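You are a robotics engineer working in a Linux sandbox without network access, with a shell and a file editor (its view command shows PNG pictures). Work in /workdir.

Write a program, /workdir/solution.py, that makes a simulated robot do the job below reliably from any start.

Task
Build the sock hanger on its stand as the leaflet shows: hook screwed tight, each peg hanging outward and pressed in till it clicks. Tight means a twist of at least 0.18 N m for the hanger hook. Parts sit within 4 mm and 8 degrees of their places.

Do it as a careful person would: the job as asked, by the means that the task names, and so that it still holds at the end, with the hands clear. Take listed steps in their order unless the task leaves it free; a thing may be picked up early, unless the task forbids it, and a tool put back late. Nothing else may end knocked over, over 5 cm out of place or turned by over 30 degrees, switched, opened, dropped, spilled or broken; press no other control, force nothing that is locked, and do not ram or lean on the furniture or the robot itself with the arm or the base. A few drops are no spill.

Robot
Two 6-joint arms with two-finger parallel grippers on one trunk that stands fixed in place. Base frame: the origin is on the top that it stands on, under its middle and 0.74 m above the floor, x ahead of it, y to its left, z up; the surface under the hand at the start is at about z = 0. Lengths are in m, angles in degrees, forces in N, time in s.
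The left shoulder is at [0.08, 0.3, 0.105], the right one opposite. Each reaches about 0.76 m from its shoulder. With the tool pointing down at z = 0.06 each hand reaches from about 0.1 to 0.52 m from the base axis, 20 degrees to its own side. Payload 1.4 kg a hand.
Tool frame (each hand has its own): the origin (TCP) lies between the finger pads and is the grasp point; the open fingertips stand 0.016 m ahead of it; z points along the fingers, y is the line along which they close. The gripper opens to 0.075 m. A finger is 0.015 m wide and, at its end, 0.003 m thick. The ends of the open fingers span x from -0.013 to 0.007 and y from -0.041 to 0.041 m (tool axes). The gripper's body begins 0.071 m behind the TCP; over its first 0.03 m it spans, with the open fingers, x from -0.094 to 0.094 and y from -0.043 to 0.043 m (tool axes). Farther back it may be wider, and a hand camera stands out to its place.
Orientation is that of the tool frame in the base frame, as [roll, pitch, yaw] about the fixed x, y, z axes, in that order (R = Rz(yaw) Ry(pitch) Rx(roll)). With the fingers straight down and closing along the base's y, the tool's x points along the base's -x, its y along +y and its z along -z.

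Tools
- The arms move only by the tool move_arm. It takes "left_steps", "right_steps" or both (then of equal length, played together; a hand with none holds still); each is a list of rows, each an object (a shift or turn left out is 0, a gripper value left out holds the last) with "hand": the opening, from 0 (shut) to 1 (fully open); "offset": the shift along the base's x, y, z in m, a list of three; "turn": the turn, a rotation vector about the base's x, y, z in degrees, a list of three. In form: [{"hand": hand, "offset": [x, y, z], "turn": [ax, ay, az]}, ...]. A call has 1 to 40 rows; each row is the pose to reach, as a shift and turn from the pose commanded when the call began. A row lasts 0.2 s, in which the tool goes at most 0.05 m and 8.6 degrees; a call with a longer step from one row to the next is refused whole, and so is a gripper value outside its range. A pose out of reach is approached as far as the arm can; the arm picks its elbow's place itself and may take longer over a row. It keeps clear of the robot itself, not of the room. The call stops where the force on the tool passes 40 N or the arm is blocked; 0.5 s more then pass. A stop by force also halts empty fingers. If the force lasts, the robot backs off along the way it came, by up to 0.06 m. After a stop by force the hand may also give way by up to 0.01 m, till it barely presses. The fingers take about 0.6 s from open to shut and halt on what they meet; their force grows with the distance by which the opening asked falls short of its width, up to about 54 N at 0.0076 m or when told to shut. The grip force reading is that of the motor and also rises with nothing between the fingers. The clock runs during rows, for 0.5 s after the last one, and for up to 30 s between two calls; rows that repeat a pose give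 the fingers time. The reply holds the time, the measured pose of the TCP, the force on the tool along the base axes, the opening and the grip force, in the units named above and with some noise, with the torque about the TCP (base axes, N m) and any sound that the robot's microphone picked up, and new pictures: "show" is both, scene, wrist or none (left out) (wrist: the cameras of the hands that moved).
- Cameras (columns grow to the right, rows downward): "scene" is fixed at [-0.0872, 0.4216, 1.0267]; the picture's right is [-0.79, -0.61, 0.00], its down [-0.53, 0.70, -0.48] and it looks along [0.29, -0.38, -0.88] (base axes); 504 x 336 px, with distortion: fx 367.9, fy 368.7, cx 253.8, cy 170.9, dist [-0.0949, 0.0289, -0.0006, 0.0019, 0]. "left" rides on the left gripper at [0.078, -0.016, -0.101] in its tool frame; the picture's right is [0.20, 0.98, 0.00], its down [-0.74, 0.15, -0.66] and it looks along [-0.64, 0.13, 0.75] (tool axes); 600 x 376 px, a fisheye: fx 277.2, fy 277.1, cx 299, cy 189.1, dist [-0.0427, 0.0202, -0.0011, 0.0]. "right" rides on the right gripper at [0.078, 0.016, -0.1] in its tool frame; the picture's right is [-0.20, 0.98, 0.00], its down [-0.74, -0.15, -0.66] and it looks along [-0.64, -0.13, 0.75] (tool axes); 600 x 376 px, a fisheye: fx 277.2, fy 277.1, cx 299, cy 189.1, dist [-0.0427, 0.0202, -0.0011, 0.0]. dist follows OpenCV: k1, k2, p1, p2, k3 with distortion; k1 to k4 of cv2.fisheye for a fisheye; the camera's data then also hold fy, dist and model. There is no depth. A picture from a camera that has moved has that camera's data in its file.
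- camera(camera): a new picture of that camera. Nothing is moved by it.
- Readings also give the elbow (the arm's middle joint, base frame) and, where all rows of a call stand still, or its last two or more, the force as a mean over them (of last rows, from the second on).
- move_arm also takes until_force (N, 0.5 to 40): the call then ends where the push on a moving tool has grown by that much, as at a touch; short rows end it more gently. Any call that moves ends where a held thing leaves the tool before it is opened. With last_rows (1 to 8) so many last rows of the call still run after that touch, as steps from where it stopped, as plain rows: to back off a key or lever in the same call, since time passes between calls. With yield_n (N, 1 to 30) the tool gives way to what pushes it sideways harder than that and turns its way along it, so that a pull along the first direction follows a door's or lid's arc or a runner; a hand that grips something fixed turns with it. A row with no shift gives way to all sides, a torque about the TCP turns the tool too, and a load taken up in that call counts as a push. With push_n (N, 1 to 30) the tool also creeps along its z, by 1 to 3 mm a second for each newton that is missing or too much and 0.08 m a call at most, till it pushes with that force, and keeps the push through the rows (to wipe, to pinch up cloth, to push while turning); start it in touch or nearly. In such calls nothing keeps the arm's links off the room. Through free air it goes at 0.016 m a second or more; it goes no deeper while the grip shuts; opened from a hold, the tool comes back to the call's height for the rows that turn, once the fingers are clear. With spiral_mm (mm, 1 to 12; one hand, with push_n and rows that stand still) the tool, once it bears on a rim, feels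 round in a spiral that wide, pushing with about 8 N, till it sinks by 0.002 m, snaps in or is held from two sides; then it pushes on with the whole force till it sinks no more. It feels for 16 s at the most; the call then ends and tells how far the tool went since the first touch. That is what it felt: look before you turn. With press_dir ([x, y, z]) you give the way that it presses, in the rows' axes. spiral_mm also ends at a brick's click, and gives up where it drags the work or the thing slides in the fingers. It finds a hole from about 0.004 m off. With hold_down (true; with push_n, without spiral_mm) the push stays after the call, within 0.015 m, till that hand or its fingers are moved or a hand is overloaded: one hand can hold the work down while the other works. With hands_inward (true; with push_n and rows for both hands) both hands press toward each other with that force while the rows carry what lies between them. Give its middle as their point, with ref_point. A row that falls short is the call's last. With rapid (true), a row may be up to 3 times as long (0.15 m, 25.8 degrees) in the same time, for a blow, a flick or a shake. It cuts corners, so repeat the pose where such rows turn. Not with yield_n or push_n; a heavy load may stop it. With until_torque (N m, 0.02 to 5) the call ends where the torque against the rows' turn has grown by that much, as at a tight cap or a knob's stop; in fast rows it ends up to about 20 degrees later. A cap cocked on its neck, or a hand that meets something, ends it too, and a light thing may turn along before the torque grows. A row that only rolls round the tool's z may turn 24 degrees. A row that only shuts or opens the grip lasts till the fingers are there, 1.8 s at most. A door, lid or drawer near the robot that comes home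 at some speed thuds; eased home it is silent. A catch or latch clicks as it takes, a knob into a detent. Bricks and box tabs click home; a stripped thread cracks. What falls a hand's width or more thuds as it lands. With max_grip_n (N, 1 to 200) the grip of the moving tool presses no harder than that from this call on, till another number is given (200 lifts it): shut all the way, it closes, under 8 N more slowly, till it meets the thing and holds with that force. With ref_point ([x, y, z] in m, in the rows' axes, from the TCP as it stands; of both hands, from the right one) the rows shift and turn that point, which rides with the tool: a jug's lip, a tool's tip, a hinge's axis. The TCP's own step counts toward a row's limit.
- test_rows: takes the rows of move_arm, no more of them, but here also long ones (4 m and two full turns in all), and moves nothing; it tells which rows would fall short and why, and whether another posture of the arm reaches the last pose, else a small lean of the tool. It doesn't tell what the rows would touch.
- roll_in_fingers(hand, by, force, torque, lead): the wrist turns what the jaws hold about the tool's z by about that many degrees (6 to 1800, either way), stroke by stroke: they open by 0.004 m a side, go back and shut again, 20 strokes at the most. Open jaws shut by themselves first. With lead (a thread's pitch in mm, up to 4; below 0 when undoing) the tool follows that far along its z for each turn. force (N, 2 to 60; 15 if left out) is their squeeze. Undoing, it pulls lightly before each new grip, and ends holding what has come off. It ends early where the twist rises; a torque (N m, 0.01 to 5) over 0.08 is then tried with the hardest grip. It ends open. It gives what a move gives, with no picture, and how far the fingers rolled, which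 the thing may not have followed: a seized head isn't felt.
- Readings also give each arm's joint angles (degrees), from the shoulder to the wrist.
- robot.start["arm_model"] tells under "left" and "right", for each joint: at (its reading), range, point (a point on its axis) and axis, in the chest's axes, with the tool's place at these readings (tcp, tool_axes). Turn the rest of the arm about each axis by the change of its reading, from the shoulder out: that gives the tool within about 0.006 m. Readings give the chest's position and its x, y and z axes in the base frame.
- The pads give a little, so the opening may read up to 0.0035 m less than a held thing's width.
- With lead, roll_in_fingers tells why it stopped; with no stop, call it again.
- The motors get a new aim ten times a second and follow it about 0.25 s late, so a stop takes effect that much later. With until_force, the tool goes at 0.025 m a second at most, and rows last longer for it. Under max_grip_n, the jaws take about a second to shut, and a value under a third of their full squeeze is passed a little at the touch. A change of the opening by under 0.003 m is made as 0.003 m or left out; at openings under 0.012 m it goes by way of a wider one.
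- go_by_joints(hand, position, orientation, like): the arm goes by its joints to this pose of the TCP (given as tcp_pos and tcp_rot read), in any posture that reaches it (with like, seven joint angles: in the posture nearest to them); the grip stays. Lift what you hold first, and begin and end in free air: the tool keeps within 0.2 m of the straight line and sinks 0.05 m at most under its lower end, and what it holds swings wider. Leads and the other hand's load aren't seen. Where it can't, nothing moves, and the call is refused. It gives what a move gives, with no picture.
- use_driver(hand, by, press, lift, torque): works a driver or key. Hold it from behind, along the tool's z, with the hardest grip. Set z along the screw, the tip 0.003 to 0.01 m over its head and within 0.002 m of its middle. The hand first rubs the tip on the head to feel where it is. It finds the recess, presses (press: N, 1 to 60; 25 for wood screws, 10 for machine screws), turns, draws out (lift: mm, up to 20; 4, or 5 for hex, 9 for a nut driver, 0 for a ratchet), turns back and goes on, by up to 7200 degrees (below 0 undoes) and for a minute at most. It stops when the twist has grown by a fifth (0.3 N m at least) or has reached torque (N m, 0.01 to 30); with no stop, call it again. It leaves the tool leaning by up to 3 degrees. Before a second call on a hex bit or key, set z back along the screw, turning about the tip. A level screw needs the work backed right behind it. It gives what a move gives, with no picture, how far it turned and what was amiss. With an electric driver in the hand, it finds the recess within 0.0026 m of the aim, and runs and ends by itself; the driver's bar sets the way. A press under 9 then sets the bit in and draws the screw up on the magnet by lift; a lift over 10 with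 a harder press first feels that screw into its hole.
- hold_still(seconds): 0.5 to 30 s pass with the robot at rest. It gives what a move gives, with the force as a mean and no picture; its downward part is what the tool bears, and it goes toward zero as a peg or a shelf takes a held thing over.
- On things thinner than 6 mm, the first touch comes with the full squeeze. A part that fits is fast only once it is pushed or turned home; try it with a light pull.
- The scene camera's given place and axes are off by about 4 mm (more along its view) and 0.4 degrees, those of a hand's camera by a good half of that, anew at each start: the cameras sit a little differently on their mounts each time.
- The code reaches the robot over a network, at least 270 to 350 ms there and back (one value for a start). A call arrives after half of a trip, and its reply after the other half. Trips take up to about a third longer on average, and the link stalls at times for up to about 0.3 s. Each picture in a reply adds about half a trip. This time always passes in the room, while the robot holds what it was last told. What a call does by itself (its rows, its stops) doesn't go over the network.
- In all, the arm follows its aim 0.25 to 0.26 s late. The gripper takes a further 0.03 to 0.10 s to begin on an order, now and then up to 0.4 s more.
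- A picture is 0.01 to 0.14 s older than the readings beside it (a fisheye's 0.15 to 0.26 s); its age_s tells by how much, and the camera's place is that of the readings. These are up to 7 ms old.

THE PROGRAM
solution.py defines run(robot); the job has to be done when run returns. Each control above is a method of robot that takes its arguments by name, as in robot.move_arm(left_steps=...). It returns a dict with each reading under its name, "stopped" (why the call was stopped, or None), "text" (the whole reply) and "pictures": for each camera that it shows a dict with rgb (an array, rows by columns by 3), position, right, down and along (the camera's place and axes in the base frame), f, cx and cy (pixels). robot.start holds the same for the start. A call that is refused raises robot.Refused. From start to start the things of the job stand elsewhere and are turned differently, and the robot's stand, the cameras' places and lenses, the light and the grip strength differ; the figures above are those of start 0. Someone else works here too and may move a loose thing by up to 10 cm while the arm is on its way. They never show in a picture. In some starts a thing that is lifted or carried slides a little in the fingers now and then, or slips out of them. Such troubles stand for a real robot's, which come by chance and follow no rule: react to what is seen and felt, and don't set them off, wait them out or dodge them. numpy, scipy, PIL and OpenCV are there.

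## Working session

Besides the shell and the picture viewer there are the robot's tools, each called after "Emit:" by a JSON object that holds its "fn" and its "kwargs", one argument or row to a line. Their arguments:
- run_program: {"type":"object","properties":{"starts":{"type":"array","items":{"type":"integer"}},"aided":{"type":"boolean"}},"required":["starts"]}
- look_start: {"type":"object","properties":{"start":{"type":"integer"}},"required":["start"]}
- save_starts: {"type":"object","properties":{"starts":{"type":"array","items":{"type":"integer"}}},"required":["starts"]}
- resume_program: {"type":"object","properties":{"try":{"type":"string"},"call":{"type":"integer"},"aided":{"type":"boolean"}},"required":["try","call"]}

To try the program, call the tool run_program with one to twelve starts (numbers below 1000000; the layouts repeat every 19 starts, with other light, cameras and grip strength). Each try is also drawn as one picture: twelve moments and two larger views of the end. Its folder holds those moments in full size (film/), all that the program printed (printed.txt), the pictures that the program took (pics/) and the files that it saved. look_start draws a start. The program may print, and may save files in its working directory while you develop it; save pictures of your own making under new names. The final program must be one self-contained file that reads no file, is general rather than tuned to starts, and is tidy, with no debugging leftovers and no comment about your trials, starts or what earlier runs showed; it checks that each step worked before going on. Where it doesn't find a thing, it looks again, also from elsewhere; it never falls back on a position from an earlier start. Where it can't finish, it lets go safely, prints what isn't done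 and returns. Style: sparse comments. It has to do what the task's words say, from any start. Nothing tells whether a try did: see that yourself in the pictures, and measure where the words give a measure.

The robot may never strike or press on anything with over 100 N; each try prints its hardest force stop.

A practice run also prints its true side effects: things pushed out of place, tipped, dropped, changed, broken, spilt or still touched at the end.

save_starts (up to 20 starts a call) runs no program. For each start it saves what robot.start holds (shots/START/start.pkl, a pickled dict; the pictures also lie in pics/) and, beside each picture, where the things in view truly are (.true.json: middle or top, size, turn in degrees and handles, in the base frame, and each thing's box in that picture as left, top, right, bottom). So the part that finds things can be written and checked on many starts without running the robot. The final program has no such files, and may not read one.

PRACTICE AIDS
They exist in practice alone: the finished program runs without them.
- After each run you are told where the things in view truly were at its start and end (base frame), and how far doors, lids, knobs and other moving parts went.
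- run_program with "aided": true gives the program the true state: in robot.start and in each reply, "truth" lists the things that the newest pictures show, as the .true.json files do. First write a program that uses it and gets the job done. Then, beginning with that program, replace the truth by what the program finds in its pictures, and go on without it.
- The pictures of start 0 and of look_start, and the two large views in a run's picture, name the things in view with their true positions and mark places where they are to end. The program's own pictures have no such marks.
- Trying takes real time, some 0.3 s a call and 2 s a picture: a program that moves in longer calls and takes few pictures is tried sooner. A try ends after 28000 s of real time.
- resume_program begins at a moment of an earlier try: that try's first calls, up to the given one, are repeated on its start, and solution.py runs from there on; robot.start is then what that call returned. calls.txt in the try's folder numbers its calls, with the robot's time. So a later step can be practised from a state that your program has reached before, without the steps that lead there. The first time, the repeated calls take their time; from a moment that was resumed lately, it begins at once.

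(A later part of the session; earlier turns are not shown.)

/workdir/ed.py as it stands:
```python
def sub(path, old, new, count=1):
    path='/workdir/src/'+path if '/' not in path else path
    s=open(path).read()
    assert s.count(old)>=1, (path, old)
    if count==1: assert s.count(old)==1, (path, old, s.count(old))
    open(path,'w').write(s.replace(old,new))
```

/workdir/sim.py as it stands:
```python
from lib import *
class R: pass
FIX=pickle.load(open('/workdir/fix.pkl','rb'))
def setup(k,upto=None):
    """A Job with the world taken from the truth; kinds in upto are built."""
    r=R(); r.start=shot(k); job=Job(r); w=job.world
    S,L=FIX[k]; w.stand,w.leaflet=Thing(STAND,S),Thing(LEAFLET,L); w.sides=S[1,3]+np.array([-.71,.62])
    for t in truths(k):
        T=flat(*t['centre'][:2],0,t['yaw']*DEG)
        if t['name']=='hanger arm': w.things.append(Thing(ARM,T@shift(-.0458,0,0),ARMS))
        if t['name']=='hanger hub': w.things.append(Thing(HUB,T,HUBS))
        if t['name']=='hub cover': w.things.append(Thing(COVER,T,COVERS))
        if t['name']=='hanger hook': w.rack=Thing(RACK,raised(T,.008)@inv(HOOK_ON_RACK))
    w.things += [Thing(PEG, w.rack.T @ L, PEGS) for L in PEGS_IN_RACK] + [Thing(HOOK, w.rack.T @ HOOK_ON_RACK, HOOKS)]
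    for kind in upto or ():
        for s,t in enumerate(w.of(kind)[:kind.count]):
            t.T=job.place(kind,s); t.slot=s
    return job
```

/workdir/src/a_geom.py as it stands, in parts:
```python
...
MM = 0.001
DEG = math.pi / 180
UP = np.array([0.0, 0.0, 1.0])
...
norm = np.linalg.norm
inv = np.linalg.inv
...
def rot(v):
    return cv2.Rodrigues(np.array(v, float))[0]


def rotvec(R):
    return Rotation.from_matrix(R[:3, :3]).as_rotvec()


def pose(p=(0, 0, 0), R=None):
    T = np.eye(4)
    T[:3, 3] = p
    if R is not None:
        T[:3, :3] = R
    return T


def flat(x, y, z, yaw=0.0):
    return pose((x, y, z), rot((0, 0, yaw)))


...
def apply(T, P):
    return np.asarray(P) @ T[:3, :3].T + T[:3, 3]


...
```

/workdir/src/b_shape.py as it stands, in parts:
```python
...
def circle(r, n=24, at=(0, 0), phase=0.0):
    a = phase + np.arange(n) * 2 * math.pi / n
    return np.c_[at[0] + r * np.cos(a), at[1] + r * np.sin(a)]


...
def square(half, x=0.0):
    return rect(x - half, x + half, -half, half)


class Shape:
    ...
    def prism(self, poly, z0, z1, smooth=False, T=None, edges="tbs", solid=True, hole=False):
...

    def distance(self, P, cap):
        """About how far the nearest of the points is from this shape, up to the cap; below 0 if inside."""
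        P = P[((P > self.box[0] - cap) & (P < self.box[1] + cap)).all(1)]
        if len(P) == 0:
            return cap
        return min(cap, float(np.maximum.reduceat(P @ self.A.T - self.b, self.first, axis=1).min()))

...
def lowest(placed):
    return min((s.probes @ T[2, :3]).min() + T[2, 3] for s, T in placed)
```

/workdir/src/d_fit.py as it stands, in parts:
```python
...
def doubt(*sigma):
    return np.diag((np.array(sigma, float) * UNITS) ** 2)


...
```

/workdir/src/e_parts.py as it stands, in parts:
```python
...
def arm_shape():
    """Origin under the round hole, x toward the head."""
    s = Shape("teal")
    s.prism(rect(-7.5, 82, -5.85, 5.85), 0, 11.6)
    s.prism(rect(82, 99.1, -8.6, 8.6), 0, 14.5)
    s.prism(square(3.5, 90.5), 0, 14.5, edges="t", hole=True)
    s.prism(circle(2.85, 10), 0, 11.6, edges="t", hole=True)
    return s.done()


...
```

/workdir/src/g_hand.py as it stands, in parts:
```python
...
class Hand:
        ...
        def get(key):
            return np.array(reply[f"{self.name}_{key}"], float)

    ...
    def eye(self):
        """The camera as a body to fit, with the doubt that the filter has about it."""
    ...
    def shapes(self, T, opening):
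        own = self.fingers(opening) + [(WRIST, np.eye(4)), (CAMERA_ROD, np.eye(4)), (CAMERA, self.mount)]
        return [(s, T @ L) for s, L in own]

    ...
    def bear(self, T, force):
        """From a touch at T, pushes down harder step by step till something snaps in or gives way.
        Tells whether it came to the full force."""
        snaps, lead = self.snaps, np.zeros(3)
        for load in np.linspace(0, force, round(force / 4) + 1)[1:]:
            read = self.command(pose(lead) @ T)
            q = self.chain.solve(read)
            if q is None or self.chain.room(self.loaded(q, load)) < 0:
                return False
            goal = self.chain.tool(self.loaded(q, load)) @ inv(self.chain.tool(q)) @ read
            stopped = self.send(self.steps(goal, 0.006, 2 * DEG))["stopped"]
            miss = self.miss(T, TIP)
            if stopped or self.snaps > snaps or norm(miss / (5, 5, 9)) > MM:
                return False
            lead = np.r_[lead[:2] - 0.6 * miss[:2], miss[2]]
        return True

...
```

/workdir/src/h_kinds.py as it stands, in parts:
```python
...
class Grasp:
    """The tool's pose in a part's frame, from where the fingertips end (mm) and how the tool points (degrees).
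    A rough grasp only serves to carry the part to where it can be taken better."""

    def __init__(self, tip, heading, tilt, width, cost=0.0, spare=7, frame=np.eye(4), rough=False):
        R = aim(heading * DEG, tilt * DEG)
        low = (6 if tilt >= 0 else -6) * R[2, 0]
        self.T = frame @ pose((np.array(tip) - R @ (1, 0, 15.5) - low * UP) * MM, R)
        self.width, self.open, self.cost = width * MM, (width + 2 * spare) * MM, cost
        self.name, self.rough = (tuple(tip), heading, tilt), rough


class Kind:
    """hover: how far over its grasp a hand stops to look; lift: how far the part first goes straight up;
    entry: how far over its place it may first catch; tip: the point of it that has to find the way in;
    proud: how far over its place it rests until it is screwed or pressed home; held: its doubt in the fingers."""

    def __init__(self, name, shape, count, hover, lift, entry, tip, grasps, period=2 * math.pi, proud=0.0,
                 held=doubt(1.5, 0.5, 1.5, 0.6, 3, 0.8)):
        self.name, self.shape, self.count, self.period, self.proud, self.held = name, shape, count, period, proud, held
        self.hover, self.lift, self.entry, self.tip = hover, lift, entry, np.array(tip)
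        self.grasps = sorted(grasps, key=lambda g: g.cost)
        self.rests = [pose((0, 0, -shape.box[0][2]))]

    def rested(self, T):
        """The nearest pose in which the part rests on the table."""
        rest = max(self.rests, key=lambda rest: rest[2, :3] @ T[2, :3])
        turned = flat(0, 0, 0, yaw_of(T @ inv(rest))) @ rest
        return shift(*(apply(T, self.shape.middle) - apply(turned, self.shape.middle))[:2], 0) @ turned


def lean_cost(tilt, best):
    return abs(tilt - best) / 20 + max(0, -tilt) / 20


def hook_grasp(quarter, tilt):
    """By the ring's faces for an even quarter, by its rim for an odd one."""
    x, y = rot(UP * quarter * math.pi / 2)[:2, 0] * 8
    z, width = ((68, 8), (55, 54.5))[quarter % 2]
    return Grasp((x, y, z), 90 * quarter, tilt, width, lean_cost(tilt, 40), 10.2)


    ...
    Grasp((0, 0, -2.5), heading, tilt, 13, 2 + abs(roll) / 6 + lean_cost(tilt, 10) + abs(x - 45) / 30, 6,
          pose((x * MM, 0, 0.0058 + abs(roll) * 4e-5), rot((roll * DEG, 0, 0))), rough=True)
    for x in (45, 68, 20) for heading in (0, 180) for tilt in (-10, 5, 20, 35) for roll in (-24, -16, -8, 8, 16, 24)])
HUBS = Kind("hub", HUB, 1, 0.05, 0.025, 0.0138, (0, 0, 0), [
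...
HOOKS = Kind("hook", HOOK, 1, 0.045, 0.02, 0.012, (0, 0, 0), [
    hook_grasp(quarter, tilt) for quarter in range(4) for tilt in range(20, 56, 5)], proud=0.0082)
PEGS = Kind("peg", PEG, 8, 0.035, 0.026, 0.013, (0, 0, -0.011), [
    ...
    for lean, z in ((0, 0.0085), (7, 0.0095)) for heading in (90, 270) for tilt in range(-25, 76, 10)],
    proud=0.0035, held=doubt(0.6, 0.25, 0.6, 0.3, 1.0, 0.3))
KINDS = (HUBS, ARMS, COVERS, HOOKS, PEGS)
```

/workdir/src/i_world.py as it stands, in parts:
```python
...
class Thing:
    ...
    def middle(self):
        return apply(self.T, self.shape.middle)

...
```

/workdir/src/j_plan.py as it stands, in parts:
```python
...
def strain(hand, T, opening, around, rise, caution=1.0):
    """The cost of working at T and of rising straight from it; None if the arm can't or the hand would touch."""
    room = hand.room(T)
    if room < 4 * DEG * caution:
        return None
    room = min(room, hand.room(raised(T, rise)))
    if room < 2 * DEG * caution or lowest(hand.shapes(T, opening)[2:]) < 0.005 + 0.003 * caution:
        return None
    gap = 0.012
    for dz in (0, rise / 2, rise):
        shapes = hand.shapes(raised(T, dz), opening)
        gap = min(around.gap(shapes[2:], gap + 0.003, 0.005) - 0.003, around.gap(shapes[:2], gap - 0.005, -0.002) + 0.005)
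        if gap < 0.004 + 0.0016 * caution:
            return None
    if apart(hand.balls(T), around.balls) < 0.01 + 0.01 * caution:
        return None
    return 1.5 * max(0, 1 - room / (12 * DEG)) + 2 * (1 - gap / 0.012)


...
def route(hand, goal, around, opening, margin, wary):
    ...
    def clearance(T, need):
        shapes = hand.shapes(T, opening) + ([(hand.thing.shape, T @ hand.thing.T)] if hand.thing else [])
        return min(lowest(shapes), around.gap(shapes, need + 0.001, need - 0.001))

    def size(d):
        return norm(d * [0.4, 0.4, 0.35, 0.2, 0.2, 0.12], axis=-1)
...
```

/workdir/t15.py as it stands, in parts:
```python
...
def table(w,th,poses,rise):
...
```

```bash
cd /workdir; cat > _e.py <<'E'
from ed import sub
sub('g_hand.py','np.linspace(0, force, round(force / 4) + 1)[1:]','np.linspace(0, force, round(force / 4) + 1)')
sub('e_parts.py','''    s.prism(square(3.5, 90.5), 0, 14.5, edges="t", hole=True)
    s.prism(circle(2.85, 10), 0, 11.6, edges="t", hole=True)''','''    s.prism(square(3.5, 90.5), 0, 14.5, edges="tb", hole=True)
    s.prism(circle(2.85, 10), 0, 11.6, edges="tb", hole=True)''')
sub('b_shape.py','''    def distance(self, P, cap):''','''    def resting(self, down):
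        """Its pose on the table when it lies on that side of its hull which is the given way from its middle."""
        V = np.vstack(self.corners)
        planes = ConvexHull(V).equations
        plane = planes[np.argmax(planes[:, :3] @ down / -(planes[:, :3] @ V.mean(0) + planes[:, 3]))]
        axis = np.cross(plane[:3], -UP) + (1e-9, 0, 0)
        return pose((0, 0, -plane[3]), rot(axis / norm(axis) * math.acos(np.clip(-plane[2], -1, 1))))

    def distance(self, P, cap):''')
s=open('src/h_kinds.py').read(); a=s.index('class Kind:'); b=s.index('    def rested(')
s=s[:a]+'''class Kind:
    """hover: how far over its grasp a hand stops to look; lift: how far the part first goes straight up;
    entry: how far over its place it may first catch; tip: the point of it that has to find the way in;
    proud: how far over its place it rests until it is screwed or pressed home; held: its doubt in the fingers;
    sides: on which it may come to lie when it falls, each with a point, a direction and a width to pinch it by."""

    def __init__(self, name, shape, count, hover, lift, entry, tip, grasps, period=2 * math.pi, proud=0.0,
                 held=doubt(1.5, 0.5, 1.5, 0.6, 3, 0.8), sides=()):
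        self.name, self.shape, self.count, self.period, self.proud, self.held = name, shape, count, period, proud, held
        self.hover, self.lift, self.entry, self.tip = hover, lift, entry, np.array(tip)
        self.rests = [pose((0, 0, -shape.box[0][2]))] + [shape.resting(side[0]) for side in sides]
        for rest, (_, point, across, width) in zip(self.rests[1:], sides):
            (x, y, z), (a, b, _) = apply(rest, np.array(point) * MM), rest[:3, :3] @ across
            frame = inv(rest) @ flat(x, y, max(0.0035, z - 0.007), math.atan2(-a, b))
            grasps = grasps + [Grasp((0, 0, 0), heading, tilt, width, 3 + lean_cost(tilt, 10), 7, frame, rest)
                               for heading in (0, 180) for tilt in (-15, 0, 15, 30)]
        self.grasps = sorted(grasps, key=lambda g: g.cost)

    def nearest_rest(self, T):
        return max(self.rests, key=lambda rest: rest[2, :3] @ T[2, :3])

'''+s[b:]
open('src/h_kinds.py','w').write(s)
sub('h_kinds.py','''    def rested(self, T):
        """The nearest pose in which the part rests on the table."""
        rest = max(self.rests, key=lambda rest: rest[2, :3] @ T[2, :3])
''','''    def rested(self, T, rest=None):
        """The nearest pose in which the part rests on the table."""
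        rest = self.nearest_rest(T) if rest is None else rest
''')
sub('h_kinds.py','''    A rough grasp only serves to carry the part to where it can be taken better."""

    def __init__(self, tip, heading, tilt, width, cost=0.0, spare=7, frame=np.eye(4), rough=False):''','''    A rough grasp, from the given rest, only serves to carry the part to where it can be taken better."""

    def __init__(self, tip, heading, tilt, width, cost=0.0, spare=7, frame=np.eye(4), rest=None):''')
sub('h_kinds.py','self.name, self.rough = (tuple(tip), heading, tilt), rough','self.name, self.rest, self.rough = (tuple(tip), heading, tilt), rest, rest is not None')
sub('h_kinds.py','rot((roll * DEG, 0, 0))), rough=True)','rot((roll * DEG, 0, 0))), np.eye(4))')
sub('h_kinds.py','for roll in (-24, -16, -8, 8, 16, 24)])','''for roll in (-24, -16, -8, 8, 16, 24)],
    sides=[((0, side, 0), (45, 0, 5.8), UP, 11.6) for side in (1, -1)] + [(UP, (45, 0, 5.8), (0, 1, 0), 11.7)])''')
sub('h_kinds.py','''def hook_grasp(quarter, tilt):
    """By the ring's faces for an even quarter, by its rim for an odd one."""
    x, y = rot(UP * quarter * math.pi / 2)[:2, 0] * 8
    z, width = ((68, 8), (55, 54.5))[quarter % 2]
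    return Grasp((x, y, z), 90 * quarter, tilt, width, lean_cost(tilt, 40), 10.2)
''','''def hook_grasp(quarter, tilt, deep=8):
    """By the ring's faces for an even quarter, by its rim for an odd one."""
    x, y = rot(UP * quarter * math.pi / 2)[:2, 0] * deep
    z, width = ((68, 8), (55, 54.5))[quarter % 2]
    return Grasp((x, y, z), 90 * quarter, tilt, width, lean_cost(tilt, 40) + (8 - deep) / 3, 10.2)
''')
sub('h_kinds.py','for tilt in range(20, 56, 5)], proud=0.0082)','''for tilt in range(20, 56, 5)] + [
    hook_grasp(quarter, tilt, 3) for quarter in (1, 3) for tilt in (45, 55, 65)], proud=0.0082,
    sides=[((0, side, 0), (0, 0, 8), (1, 0, 0), 25.5) for side in (1, -1)])''')
sub('h_kinds.py','''    proud=0.0035, held=doubt(0.6, 0.25, 0.6, 0.3, 1.0, 0.3))''','''    proud=0.0035, held=doubt(0.6, 0.25, 0.6, 0.3, 1.0, 0.3),
    sides=[(down, (21, 0, -20), (0, 1, 0), 11.7) for down in ((-1, 0, -0.6), (1, 0, 0))]
    + [((0, side, 0), (21, 0, -30), (1, 0, 0), 13) for side in (1, -1)])''')
sub('j_plan.py','''    if room < 2 * DEG * caution or lowest(hand.shapes(T, opening)[2:]) < 0.005 + 0.003 * caution:
        return None
''','''    shapes = hand.shapes(T, opening)
    if room < 2 * DEG * caution or lowest(shapes[2:]) < 0.005 + 0.003 * caution or lowest(shapes[:2]) < -0.004 + 0.002 * caution:
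        return None
''')
E
python3 _e.py; python3 build.py exp/e6.py; cat > t55.py <<'E'
from sim import *
for kind in KINDS:
    for k,rest in enumerate(kind.rests):
        ok=[]
        job=globals().get('job') or setup(0); h=job.hands[0]
        for g in kind.grasps:
            T=rest@g.T; sh=h.shapes(T,g.open)
            if lowest(sh[2:])>0.008 and lowest(sh[:2])>-0.002 and (not g.rough or g.rest is rest or k==0 and not g.rest[2,2]<1):
                ok.append('%s%s/%d/%d:%d'%('R' if g.rough else '',np.round(g.name[0]).astype(int).tolist(),g.name[1],g.name[2],round(lowest(sh[:2])*1000)))
        print(kind.name,k,np.round(rotvec(rest)/DEG,1),round(rest[2,3]*1000,1),round(lowest([(kind.shape,rest)])*1000,1),len(ok),ok if k else '')
E
python3 t55.py
```

```text
2495 lines
hub 0 [0. 0. 0.] -0.0 0.0 120 
arm 0 [0. 0. 0.] -0.0 0.0 212 
arm 1 [-90.   -2.8   0. ] 6.1 -0.0 8 ['R[0, 0, 0]/0/15:4', 'R[0, 0, 0]/180/15:4', 'R[0, 0, 0]/0/0:4', 'R[0, 0, 0]/180/0:4', 'R[0, 0, 0]/0/30:4', 'R[0, 0, 0]/180/30:4', 'R[0, 0, 0]/0/-15:4', 'R[0, 0, 0]/180/-15:4']
arm 2 [90.  -2.8  0. ] 6.1 -0.0 8 ['R[0, 0, 0]/0/15:4', 'R[0, 0, 0]/180/15:4', 'R[0, 0, 0]/0/0:4', 'R[0, 0, 0]/180/0:4', 'R[0, 0, 0]/0/30:4', 'R[0, 0, 0]/180/30:4', 'R[0, 0, 0]/0/-15:4', 'R[0, 0, 0]/180/-15:4']
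arm 3 [   0.  -178.1   -0. ] 11.8 -0.0 8 ['R[0, 0, 0]/0/15:4', 'R[0, 0, 0]/180/15:4', 'R[0, 0, 0]/0/0:4', 'R[0, 0, 0]/180/0:4', 'R[0, 0, 0]/0/30:4', 'R[0, 0, 0]/180/30:4', 'R[0, 0, 0]/0/-15:4', 'R[0, 0, 0]/180/-15:4']
cover 0 [0. 0. 0.] -0.0 0.0 120 
hook 0 [0. 0. 0.] -0.0 0.0 38 
hook 1 [-97.2  -1.1  -0. ] 14.7 -0.0 9 ['[0, 3, 55]/90/65:1', 'R[0, 0, 0]/0/15:7', 'R[0, 0, 0]/180/15:7', 'R[0, 0, 0]/0/0:7', 'R[0, 0, 0]/180/0:7', 'R[0, 0, 0]/0/30:7', 'R[0, 0, 0]/180/30:7', 'R[0, 0, 0]/0/-15:7', 'R[0, 0, 0]/180/-15:7']
hook 2 [97.2 -1.1  0. ] 14.7 -0.0 9 ['[0, -3, 55]/270/65:1', 'R[0, 0, 0]/0/15:7', 'R[0, 0, 0]/180/15:7', 'R[0, 0, 0]/0/0:7', 'R[0, 0, 0]/180/0:7', 'R[0, 0, 0]/0/30:7', 'R[0, 0, 0]/180/30:7', 'R[0, 0, 0]/0/-15:7', 'R[0, 0, 0]/180/-15:7']
peg 0 [0. 0. 0.] 52.0 0.0 80 
peg 1 [  0. -68.   0.] 6.4 -0.0 32 ['[3, 0, 2]/180/35:8', '[17, 0, 2]/180/25:20', '[0, 0, 0]/90/25:12', '[0, 0, 0]/270/25:12', '[3, 0, 2]/180/45:10', '[17, 0, 2]/180/35:21', '[0, 0, 0]/90/15:12', '[0, 0, 0]/90/35:12', '[0, 0, 0]/270/15:12', '[0, 0, 0]/270/35:12', '[3, 0, 2]/180/55:11', '[17, 0, 2]/180/45:23', '[0, 0, 0]/90/5:12', '[0, 0, 0]/270/5:12', '[3, 0, 2]/180/65:12', '[17, 0, 2]/180/55:24', '[3, 0, 2]/180/75:12', '[17, 0, 2]/180/65:25', '[0, 0, 0]/90/-5:12', '[0, 0, 0]/270/-5:12', '[17, 0, 2]/180/75:25', 'R[0, 0, 0]/0/15:12', 'R[0, 0, 0]/180/15:12', '[17, 0, 2]/0/-15:19', 'R[0, 0, 0]/0/0:12', 'R[0, 0, 0]/180/0:12', '[3, 0, 2]/0/-25:7', 'R[0, 0, 0]/0/30:12', 'R[0, 0, 0]/180/30:12', '[17, 0, 2]/0/-25:20', 'R[0, 0, 0]/0/-15:12', 'R[0, 0, 0]/180/-15:12']
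peg 2 [ 0.  87.5  0. ] 30.1 -0.0 15 ['[3, 0, 2]/0/45:24', '[3, 0, 2]/0/55:25', '[3, 0, 2]/0/65:26', '[17, 0, 2]/0/55:11', '[3, 0, 2]/0/75:27', '[17, 0, 2]/0/65:12', '[17, 0, 2]/0/75:13', 'R[0, 0, 0]/0/15:4', 'R[0, 0, 0]/180/15:4', 'R[0, 0, 0]/0/0:4', 'R[0, 0, 0]/180/0:4', 'R[0, 0, 0]/0/30:4', 'R[0, 0, 0]/180/30:4', 'R[0, 0, 0]/0/-15:4', 'R[0, 0, 0]/180/-15:4']
peg 3 [-89.9   0.    0. ] 5.9 -0.0 14 ['[0, 0, 0]/90/55:3', '[0, 0, 0]/90/65:4', 'R[0, 0, 0]/0/15:4', 'R[0, 0, 0]/180/15:4', '[0, 0, 0]/90/75:5', '[0, 0, 0]/90/55:3', 'R[0, 0, 0]/0/0:4', 'R[0, 0, 0]/180/0:4', '[0, 0, 0]/90/65:4', 'R[0, 0, 0]/0/30:4', 'R[0, 0, 0]/180/30:4', '[0, 0, 0]/90/75:5', 'R[0, 0, 0]/0/-15:4', 'R[0, 0, 0]/180/-15:4']
peg 4 [89.9  0.   0. ] 5.9 -0.0 14 ['[0, 0, 0]/270/55:3', '[0, 0, 0]/270/65:4', 'R[0, 0, 0]/0/15:4', 'R[0, 0, 0]/180/15:4', '[0, 0, 0]/270/75:5', '[0, 0, 0]/270/55:3', 'R[0, 0, 0]/0/0:4', 'R[0, 0, 0]/180/0:4', '[0, 0, 0]/270/65:4', 'R[0, 0, 0]/0/30:4', 'R[0, 0, 0]/180/30:4', '[0, 0, 0]/270/75:5', 'R[0, 0, 0]/0/-15:4', 'R[0, 0, 0]/180/-15:4']
```

```bash
cd /workdir; ls; wc -l src/*.py; ls runs | tail -20
```

```text
_e.py
ba.py
ba0.pkl
ba1.pkl
ba2.pkl
ba2.py
build.py
dev.py
ed.py
err0.pkl
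exp
fix.pkl
geo.py
kin.py
lg.sh
lib.py
mock.py
models.py
mont.py
o1.txt
o2.txt
old
pick.py
pics
runs
shots
sim.py
solution.py
spheres.npy
src
start0
t1.py
t10.py
t11.py
t12.py
t13.py
t14.py
t15.py
t16.py
t17.py
t18.py
t19.py
t2.py
t20.py
t21.py
t22.py
t23.py
t24.py
t25.py
t26.py
t27.py
t28.py
t29.py
t3.py
t30.py
t31.py
t32.py
t33.py
t34.py
t35.py
t36.py
t37.py
t38.py
t39.py
t4.py
t40.py
t41.py
t42.py
t43.py
t44.py
t45.py
t46.py
t47.py
t48.py
t49.py
t5.py
t50.py
t51.py
t52.py
t53.py
t54.py
t55.py
t6.py
t7.py
t8.py
t9.py
undef.py
v
zoom.py
   100 src/a_geom.py
   160 src/b_shape.py
   172 src/c_view.py
   136 src/d_fit.py
   128 src/e_parts.py
    97 src/f_chain.py
   257 src/g_hand.py
    81 src/h_kinds.py
   223 src/i_world.py
   115 src/j_plan.py
   258 src/k_skills.py
   143 src/l_choose.py
   197 src/m_job.py
   203 src/n_fasten.py
    92 src/o_run.py
    84 src/z_dev.py
  2446 total
011_start0
012_start0
013_start1
013_start2
014_start1
014_start2
015_start20
015_start21
016_start24
016_start32
020_start28
020_start32
021_start0
022_start0
023_start47
023_start51
024_start18
024_start47
025_start18
025_start47
```

```bash
cd /workdir; cat src/a_geom.py src/b_shape.py src/c_view.py
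```

```text
import contextlib
import copy
import itertools
import math

import cv2
import numpy as np
from scipy.linalg import block_diag
from scipy.optimize import linear_sum_assignment
from scipy.sparse.csgraph import dijkstra
from scipy.spatial import ConvexHull
from scipy.spatial.distance import cdist
from scipy.spatial.transform import Rotation

MM = 0.001
DEG = math.pi / 180
UP = np.array([0.0, 0.0, 1.0])
HANDS = ("left", "right")
norm = np.linalg.norm
inv = np.linalg.inv


# ---------------------------------------------------------------- poses

def rot(v):
    return cv2.Rodrigues(np.array(v, float))[0]


def rotvec(R):
    return Rotation.from_matrix(R[:3, :3]).as_rotvec()


def pose(p=(0, 0, 0), R=None):
    T = np.eye(4)
    T[:3, 3] = p
    if R is not None:
        T[:3, :3] = R
    return T


def flat(x, y, z, yaw=0.0):
    return pose((x, y, z), rot((0, 0, yaw)))


def shift(x, y, z):
    return pose((x, y, z))


def raised(T, dz):
    return shift(0, 0, dz) @ T


def swung(T, centre, angle):
    return pose(centre) @ flat(0, 0, 0, angle) @ pose(-centre) @ T


def apply(T, P):
    return np.asarray(P) @ T[:3, :3].T + T[:3, 3]


def nudge(T, d):
    return T @ pose(d[:3], rot(d[3:]))


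def between(A, B):
    D = inv(A) @ B
    return np.r_[D[:3, 3], rotvec(D)]


def blend(A, B, s):
    R = rot(s * rotvec(B[:3, :3] @ A[:3, :3].T)) @ A[:3, :3]
    return pose(A[:3, 3] + s * (B[:3, 3] - A[:3, 3]), R)


def yaw_of(T):
    return math.atan2(T[1, 0], T[0, 0])


def heading_of(T):
    """Of a tool: the level direction from its camera to its fingers."""
    return math.atan2(-T[0, 1], T[1, 1])


def tilt_of(T):
    return math.acos(min(1.0, max(-1.0, T[2, 2])))


def wrap(a, period=2 * math.pi):
    return (a + period / 2) % period - period / 2


def square_up(R):
    u, _, vt = np.linalg.svd(np.array(R, float))
    return u @ vt


def aim(heading, tilt=0.0):
    """Tool axes with the camera behind the fingers along the heading, and the fingers leaning ahead."""
    return rot((0, 0, heading)) @ rot((0, -tilt, 0)) @ np.diag([-1.0, 1.0, -1.0])


# ---------------------------------------------------------------- shapes

def circle(r, n=24, at=(0, 0), phase=0.0):
    a = phase + np.arange(n) * 2 * math.pi / n
    return np.c_[at[0] + r * np.cos(a), at[1] + r * np.sin(a)]


def rect(x0, x1, y0, y1):
    return np.array([[x0, y0], [x1, y0], [x1, y1], [x0, y1]], float)


def square(half, x=0.0):
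    return rect(x - half, x + half, -half, half)


class Shape:
    """Edge samples (for fitting) and convex solids (for hiding) of a part. Built in mm, kept in m."""

    def __init__(self, colour, step=2.0):
        self.colour, self.step = colour, step
        self.rows, self.solids, self.corners = [], [], []

    def edge(self, a, b, n1, n2, smooth=False, T=None, count=None):
        a, b, n1, n2 = (np.array(v, float) for v in (a, b, n1, n2))
        if T is not None:
            a, b, n1, n2 = apply(T, a), apply(T, b), T[:3, :3] @ n1, T[:3, :3] @ n2
        length = norm(b - a)
        count = count or max(1, int(round(length, 1) / self.step + 0.317))
        for s in (np.arange(count) + 0.5) / count:
            self.rows.append(np.r_[(a + s * (b - a)) * MM, (b - a) / length, n1, n2, smooth])

    def prism(self, poly, z0, z1, smooth=False, T=None, edges="tbs", solid=True, hole=False):
        poly = np.array(poly, float)
        d = np.roll(poly, -1, 0) - poly
        out = np.c_[d[:, 1], -d[:, 0], np.zeros(len(d))] / norm(d, axis=1)[:, None]
        side = -out if hole else out
        for i, (a, b) in enumerate(zip(poly, np.roll(poly, -1, 0))):
            if "t" in edges:
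                self.edge((*a, z1), (*b, z1), UP, side[i], T=T)
            if "b" in edges:
                self.edge((*a, z0), (*b, z0), -UP, side[i], T=T)
            if "s" in edges:
                self.edge((*a, z0), (*a, z1), side[i - 1], side[i], smooth, T)
        if solid and not hole:
            A = np.vstack([out, UP, -UP])
            b = np.r_[(out[:, :2] * poly).sum(1), z1, -z0]
            V = np.vstack([np.c_[poly, np.full(len(poly), z)] for z in (z0, z1)])
            if T is not None:
                A = A @ T[:3, :3].T
                b, V = b + A @ T[:3, 3], apply(T, V)
            self.solids.append((A, b * MM))
            self.corners.append(V * MM)

    def loft(self, sections, edges=True):
        """Joins outlines with the same number of corners, each listed round the same way."""
        sections = np.array(sections, float)
        for k, (lo, hi) in enumerate(zip(sections, sections[1:])):
            V = np.vstack([lo, hi])
            planes = np.unique(ConvexHull(V).equations.round(6), axis=0)
            self.solids.append((planes[:, :3], -planes[:, 3] * MM))
            self.corners.append(V * MM)
            side = np.cross(np.roll(hi, -1, 0) - lo, np.roll(lo, -1, 0) - hi)
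            centres = (lo + hi + np.roll(lo + hi, -1, 0)) / 4
            side *= (np.sign(((centres - V.mean(0)) * side).sum(1)) / norm(side, axis=1))[:, None]
            end = (lo.mean(0) - hi.mean(0)) / norm(lo.mean(0) - hi.mean(0))
            for i in range(len(lo) if edges else 0):
                self.edge(lo[i], hi[i], side[i - 1], side[i])
                if k == 0:
                    self.edge(lo[i - 1], lo[i], side[i - 1], end)

    def cylinder(self, r, z0, z1, n=20, at=(0, 0), **kw):
        self.prism(circle(r, n, at), z0, z1, smooth=True, **kw)

    def wire(self, r, points):
        for a, b in zip(np.array(points, float), np.array(points, float)[1:]):
            z = (b - a) / norm(b - a)
            self.cylinder(r, 0, norm(b - a), 12, T=pose(a, np.array([np.cross((0, 1, 0), z), (0, 1, 0), z]).T), edges="s")

    def done(self):
        M = np.array(self.rows)
        self.P, self.along, self.N1, self.N2 = (M[:, i:i + 3].copy() for i in (0, 3, 6, 9))
        self.smooth = M[:, 12] > 0
        self.A = np.vstack([s[0] for s in self.solids])
        self.b = np.concatenate([s[1] for s in self.solids])
        self.first = np.cumsum([0] + [len(s[1]) for s in self.solids[:-1]])
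        V = np.vstack(self.corners)
        self.ribs = [np.vstack([C, (C + np.roll(C, 1, 0)) / 2, (C + np.roll(C, len(C) // 2, 0)) / 2]) for C in self.corners]
        self.middle = (V.min(0) + V.max(0)) / 2
        self.radius = norm(V - self.middle, axis=1).max()
        self.box = V.min(0), V.max(0)
        self.probes = np.vstack([V, self.P])
        self.probes = self.probes[np.unique(np.rint(self.probes / 0.003), axis=0, return_index=True)[1]]
        return self

    def resting(self, down):
        """Its pose on the table when it lies on that side of its hull which is the given way from its middle."""
        V = np.vstack(self.corners)
        planes = ConvexHull(V).equations
        plane = planes[np.argmax(planes[:, :3] @ down / -(planes[:, :3] @ V.mean(0) + planes[:, 3]))]
        axis = np.cross(plane[:3], -UP) + (1e-9, 0, 0)
        return pose((0, 0, -plane[3]), rot(axis / norm(axis) * math.acos(np.clip(-plane[2], -1, 1))))

    def distance(self, P, cap):
        """About how far the nearest of the points is from this shape, up to the cap; below 0 if inside."""
        P = P[((P > self.box[0] - cap) & (P < self.box[1] + cap)).all(1)]
        if len(P) == 0:
            return cap
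        return min(cap, float(np.maximum.reduceat(P @ self.A.T - self.b, self.first, axis=1).min()))

    def hides(self, eye, P, grow=-0.00015):
        """Which of the points lie behind this shape, seen from the eye (all in its own frame)."""
        D = P - eye
        s = np.clip((D @ (self.middle - eye)) / (D * D).sum(1), 0, 1)
        near = norm(eye + s[:, None] * D - self.middle, axis=1) < self.radius + max(grow, 0)
        hidden = np.zeros(len(P), bool)
        if near.any():
            den = (D[near] @ self.A.T).astype(np.float32)
            den[np.abs(den) < 1e-9] = 1e-9
            t = (self.b + grow - self.A @ eye).astype(np.float32) / den
            enter = np.maximum.reduceat(np.where(den < 0, t, 0), self.first, axis=1)
            leave = np.minimum.reduceat(np.where(den > 0, t, 1), self.first, axis=1)
            hidden[near] = (np.maximum(enter, 0) < np.minimum(leave, 1)).any(1)
        return hidden

    def facing(self, eye):
        V = eye - self.P
        f1, f2 = (V * self.N1).sum(1) > 0, (V * self.N2).sum(1) > 0
        return np.where(self.smooth, f1 != f2, f1 | f2)


class Obstacles:
    """Placed shapes, walls at the two sides, and the balls of the other arm."""

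    def __init__(self, placed, sides=(-9.0, 9.0), balls=np.array([[0.0, 0.0, 9.0, 0.0]])):
        self.placed, self.sides, self.balls = list(placed), sides, balls
        self.centres = np.array([apply(T, s.middle) for s, T in self.placed]).reshape(-1, 3)
        self.radii = np.array([s.radius for s, _ in self.placed])

    def off_walls(self, y):
        return min(np.min(y) - self.sides[0], self.sides[1] - np.max(y))

    def gap(self, placed, cap=0.02, enough=0.0):
        """The least distance of some placed shapes from these, up to the cap."""
        for a, A in placed:
            middle = apply(A, a.middle)
            if self.off_walls(middle[1]) < a.radius + cap:
                cap = min(cap, self.off_walls(apply(A, a.probes)[:, 1]))
            for k in np.flatnonzero(norm(self.centres - middle, axis=1) < self.radii + a.radius + cap):
                b, B = self.placed[k]
                M = inv(A) @ B
                cap = b.distance(apply(inv(M), a.probes), a.distance(apply(M, b.probes), cap))
                if cap <= enough:
                    return cap
        return cap


def lowest(placed):
    return min((s.probes @ T[2, :3]).min() + T[2, 3] for s, T in placed)


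# ---------------------------------------------------------------- pictures

class View:
    """One picture with its lens; T is where its camera is read to be."""

    def __init__(self, pic):
        self.rgb = np.ascontiguousarray(pic["rgb"])
        self.T = pose(pic["position"], square_up(np.array([pic["right"], pic["down"], pic["along"]]).T))
        self.f = np.array([pic["f"], pic.get("fy", pic["f"])], float)
        self.c = np.array([pic["cx"], pic["cy"]], float)
        self.k = np.r_[np.array(pic.get("dist", []), float), np.zeros(5)][:5]
        self.fisheye = pic.get("model") == "fisheye"
        self.h, self.w = self.rgb.shape[:2]
        self.soft = cv2.GaussianBlur(self.rgb.astype(np.float32), (0, 0), 0.7)
        self.free = np.zeros((self.h, self.w), np.uint8)
        self.free[2:-2, 2:-2] = 1
        if self.fisheye:
            v, u = np.mgrid[:self.h, :self.w]
            self.free[np.hypot(u - self.c[0], v - self.c[1]) > 0.48 * self.w] = 0
        self.cache = {}

    def project(self, X):
        k = self.k
        if self.fisheye:
            r = np.hypot(X[..., 0], X[..., 1]) + 1e-12
            th = np.minimum(np.arctan2(r, X[..., 2]), 1.6)
            t2 = th * th
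            g = th * (1 + t2 * (k[0] + t2 * (k[1] + t2 * (k[2] + t2 * k[3])))) / r
            return X[..., :2] * g[..., None] * self.f + self.c
        z = np.maximum(X[..., 2], 1e-3)
        a, b = np.clip(X[..., 0] / z, -1.5, 1.5), np.clip(X[..., 1] / z, -1.5, 1.5)
        r2 = a * a + b * b
        g = 1 + r2 * (k[0] + r2 * (k[1] + r2 * k[4]))
        x = a * g + 2 * k[2] * a * b + k[3] * (r2 + 2 * a * a)
        y = b * g + k[2] * (r2 + 2 * b * b) + 2 * k[3] * a * b
        return np.stack([x, y], -1) * self.f + self.c

    def rays(self, uv):
        m = (np.atleast_2d(np.array(uv, float)) - self.c) / self.f
        k = self.k
        if self.fisheye:
            rd = norm(m, axis=1) + 1e-12
            th = rd.copy()
            for _ in range(8):
                t2 = th * th
                th = rd / (1 + t2 * (k[0] + t2 * (k[1] + t2 * (k[2] + t2 * k[3]))))
            return np.c_[m * (np.sin(th) / rd)[:, None], np.cos(th)]
        x = m.copy()
        for _ in range(12):
            x += m - (self.project(np.c_[x, np.ones(len(x))]) - self.c) / self.f
        x = np.c_[x, np.ones(len(x))]
        return x / norm(x, axis=1)[:, None]

    def on_level(self, C, uv, z):
        d = self.rays(uv) @ C[:3, :3].T
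        return C[:3, 3] + d * ((z - C[2, 3]) / np.minimum(d[:, 2], -0.05))[:, None]

    def sample(self, image, uv):
        m = np.ascontiguousarray(uv, np.float32)
        shape = m.shape[:-1]
        m = m.reshape(-1, 2)
        n = len(m)
        if n == 0:
            return np.zeros(shape + image.shape[2:], np.float32)
        m = np.vstack([m, np.zeros((-n % 512, 2), np.float32)]).reshape(-1, 512, 2)
        out = cv2.remap(image, m, None, cv2.INTER_LINEAR, borderMode=cv2.BORDER_REPLICATE)
        return out.reshape((-1,) + image.shape[2:])[:n].reshape(shape + image.shape[2:])

    def is_free(self, uv):
        u = np.clip(np.rint(uv[..., 0]), 0, self.w - 1).astype(int)
        v = np.clip(np.rint(uv[..., 1]), 0, self.h - 1).astype(int)
        return self.free[v, u] > 0

    def cover(self, placed, grow=0):
        """The pixels that shapes (placed in the camera's frame) take up."""
        mask = np.zeros((self.h, self.w), np.uint8)
        for shape, T in placed:
            for ribs in shape.ribs:
                X = apply(T, ribs)
                X = X[X[:, 2] > (0.0 if self.fisheye else 0.05)]
                if len(X) > 2:
                    cv2.fillConvexPoly(mask, cv2.convexHull(np.rint(self.project(X) * 8).astype(np.int32)), 1, shift=3)
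        return cv2.dilate(mask, np.ones((2 * grow + 1, 2 * grow + 1))) > 0

    def colour(self, name):
        """How much each pixel has the named colour, from 0 to 1."""
        if name not in self.cache:
            r, g, b = np.log(self.soft + 6).transpose(2, 0, 1)
            if name == "teal":
                m = np.minimum((g - r - 0.10) / 0.3, (g - b + 0.24) / 0.1)
            elif name == "blue":
                m = np.minimum((b - r - 0.15) / 0.3, (b - g - 0.14) / 0.1)
            elif name == "yellow":
                hue = g - b - 1.9 * (r - g)
                wood = hue[(r - g > 0.1) & (g - b > 0.15) & (g - b < 0.6) & (self.free > 0)]
                hue -= np.median(wood) if len(wood) > 2000 else -0.1
                m = np.minimum.reduce([(hue - 0.08) / 0.2, (g - b - 0.35) / 0.15, (r - g + 0.02) / 0.1])
            else:
                m = np.ones_like(r)
            self.cache[name] = np.clip(m, 0, 1).astype(np.float32)
        return self.cache[name]

    def edge_pixels(self):
        if "edges" not in self.cache:
            I = 20 * np.sqrt(cv2.GaussianBlur(self.soft, (0, 0), 0.6) + 25)
            gx, gy = cv2.Sobel(I, cv2.CV_32F, 1, 0), cv2.Sobel(I, cv2.CV_32F, 0, 1)
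            best = np.argmax(gx * gx + gy * gy, axis=2)[..., None]
            gx, gy = (np.take_along_axis(g, best, 2)[..., 0] for g in (gx, gy))
            on = cv2.Canny(gx.astype(np.int16), gy.astype(np.int16), 13, 22, L2gradient=True) > 0
            self.cache["edges"] = on, np.arctan2(gy, gx)
        return self.cache["edges"][0]

    def edge_distance(self, colour):
        """Distance to the nearest edge pixel, for each of eight edge directions, stacked in rows."""
        if ("distance", colour) not in self.cache:
            on, angle = self.edge_pixels() & (self.free > 0), self.cache["edges"][1]
            if colour:
                on = on & (cv2.dilate(self.colour(colour), np.ones((3, 3))) > 0.5)
            maps = []
            for k in range(8):
                like = on & (np.abs(wrap(angle - k * math.pi / 8, math.pi)) < 20 * DEG)
                maps.append(np.minimum(cv2.distanceTransform((~like).astype(np.uint8), cv2.DIST_L2, 3), 40))
            self.cache["distance", colour] = np.vstack(maps)
        return self.cache["distance", colour]

    def edge_peaks(self, uv, normal, reach, colour):
        """For each point the strongest edges along its normal: offsets (px) and strengths (0 to 1)."""
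        s = np.arange(-reach - 1.5, reach + 1.6, 0.5)
        line = uv[:, None] + s[None, :, None] * normal[:, None]
        tangent = np.c_[-normal[:, 1], normal[:, 0]][:, None]
        rows = [self.sample(self.soft, line + t * tangent) for t in (-1.2, 0, 1.2)]
        I = sum(rows) / 3
        level = (I[:, 2:] + I[:, :-2]).mean(2) / 2 + 25
        across = norm(I[:, 2:] - I[:, :-2], axis=2)
        sideways = norm(rows[2] - rows[0], axis=2)[:, 1:-1] / 2.4
        size = across / np.sqrt(level * 100)
        mid, lo, hi = across[:, 1:-1], across[:, :-2], across[:, 2:]
        peak = (mid >= lo) & (mid > hi) & (mid > 1.3 * sideways[:, 1:-1]) & self.is_free(line[:, 2:-2])
        strength = np.clip((size[:, 1:-1] - 0.022) / 0.10, 0, 1) ** 0.7 * peak
        if colour:
            own = self.sample(self.colour(colour), line)
            own = np.pad(own, ((0, 0), (2, 2)), mode="edge")
            strength = strength * np.maximum(own[:, :-8], own[:, 8:])
        offset = s[2:-2] + 0.25 * (lo - hi) / np.minimum(lo - 2 * mid + hi, -1e-6)
        best = np.argsort(-strength, axis=1)[:, :4]
        return np.take_along_axis(offset, best, 1), np.take_along_axis(strength, best, 1)


def visible(view, shape, T, others=()):
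    """Edge samples of a shape at T (camera frame) that show: indices, pixels and image normals."""
    Ti = inv(T)
    i = np.flatnonzero(shape.facing(Ti[:3, 3]))
    X = apply(T, shape.P[i])
    keep = view.is_free(view.project(X)) & (X[:, 2] > 0.005)
    i, X = i[keep], X[keep]
    keep = ~shape.hides(Ti[:3, 3], shape.P[i])
    centre = apply(T, shape.middle)
    for other, To in others:
        there = apply(To, other.middle)
        s = min(1.0, max(0.0, there @ centre / (centre @ centre)))
        if keep.any() and norm(there - s * centre) < other.radius + shape.radius:
            Oi = inv(To)
            keep[keep] = ~other.hides(Oi[:3, 3], apply(Oi, X[keep]))
    i, X = i[keep], X[keep]
    uv = view.project(X)
    t = view.project(X + 1e-4 * shape.along[i] @ T[:3, :3].T) - uv
    length = norm(t, axis=1) + 1e-12
    keep = length > 0.25e-4 * view.f[0] / norm(X, axis=1)
    normal = np.c_[-t[:, 1], t[:, 0]] / length[:, None]
    return i[keep], uv[keep], normal[keep]
```

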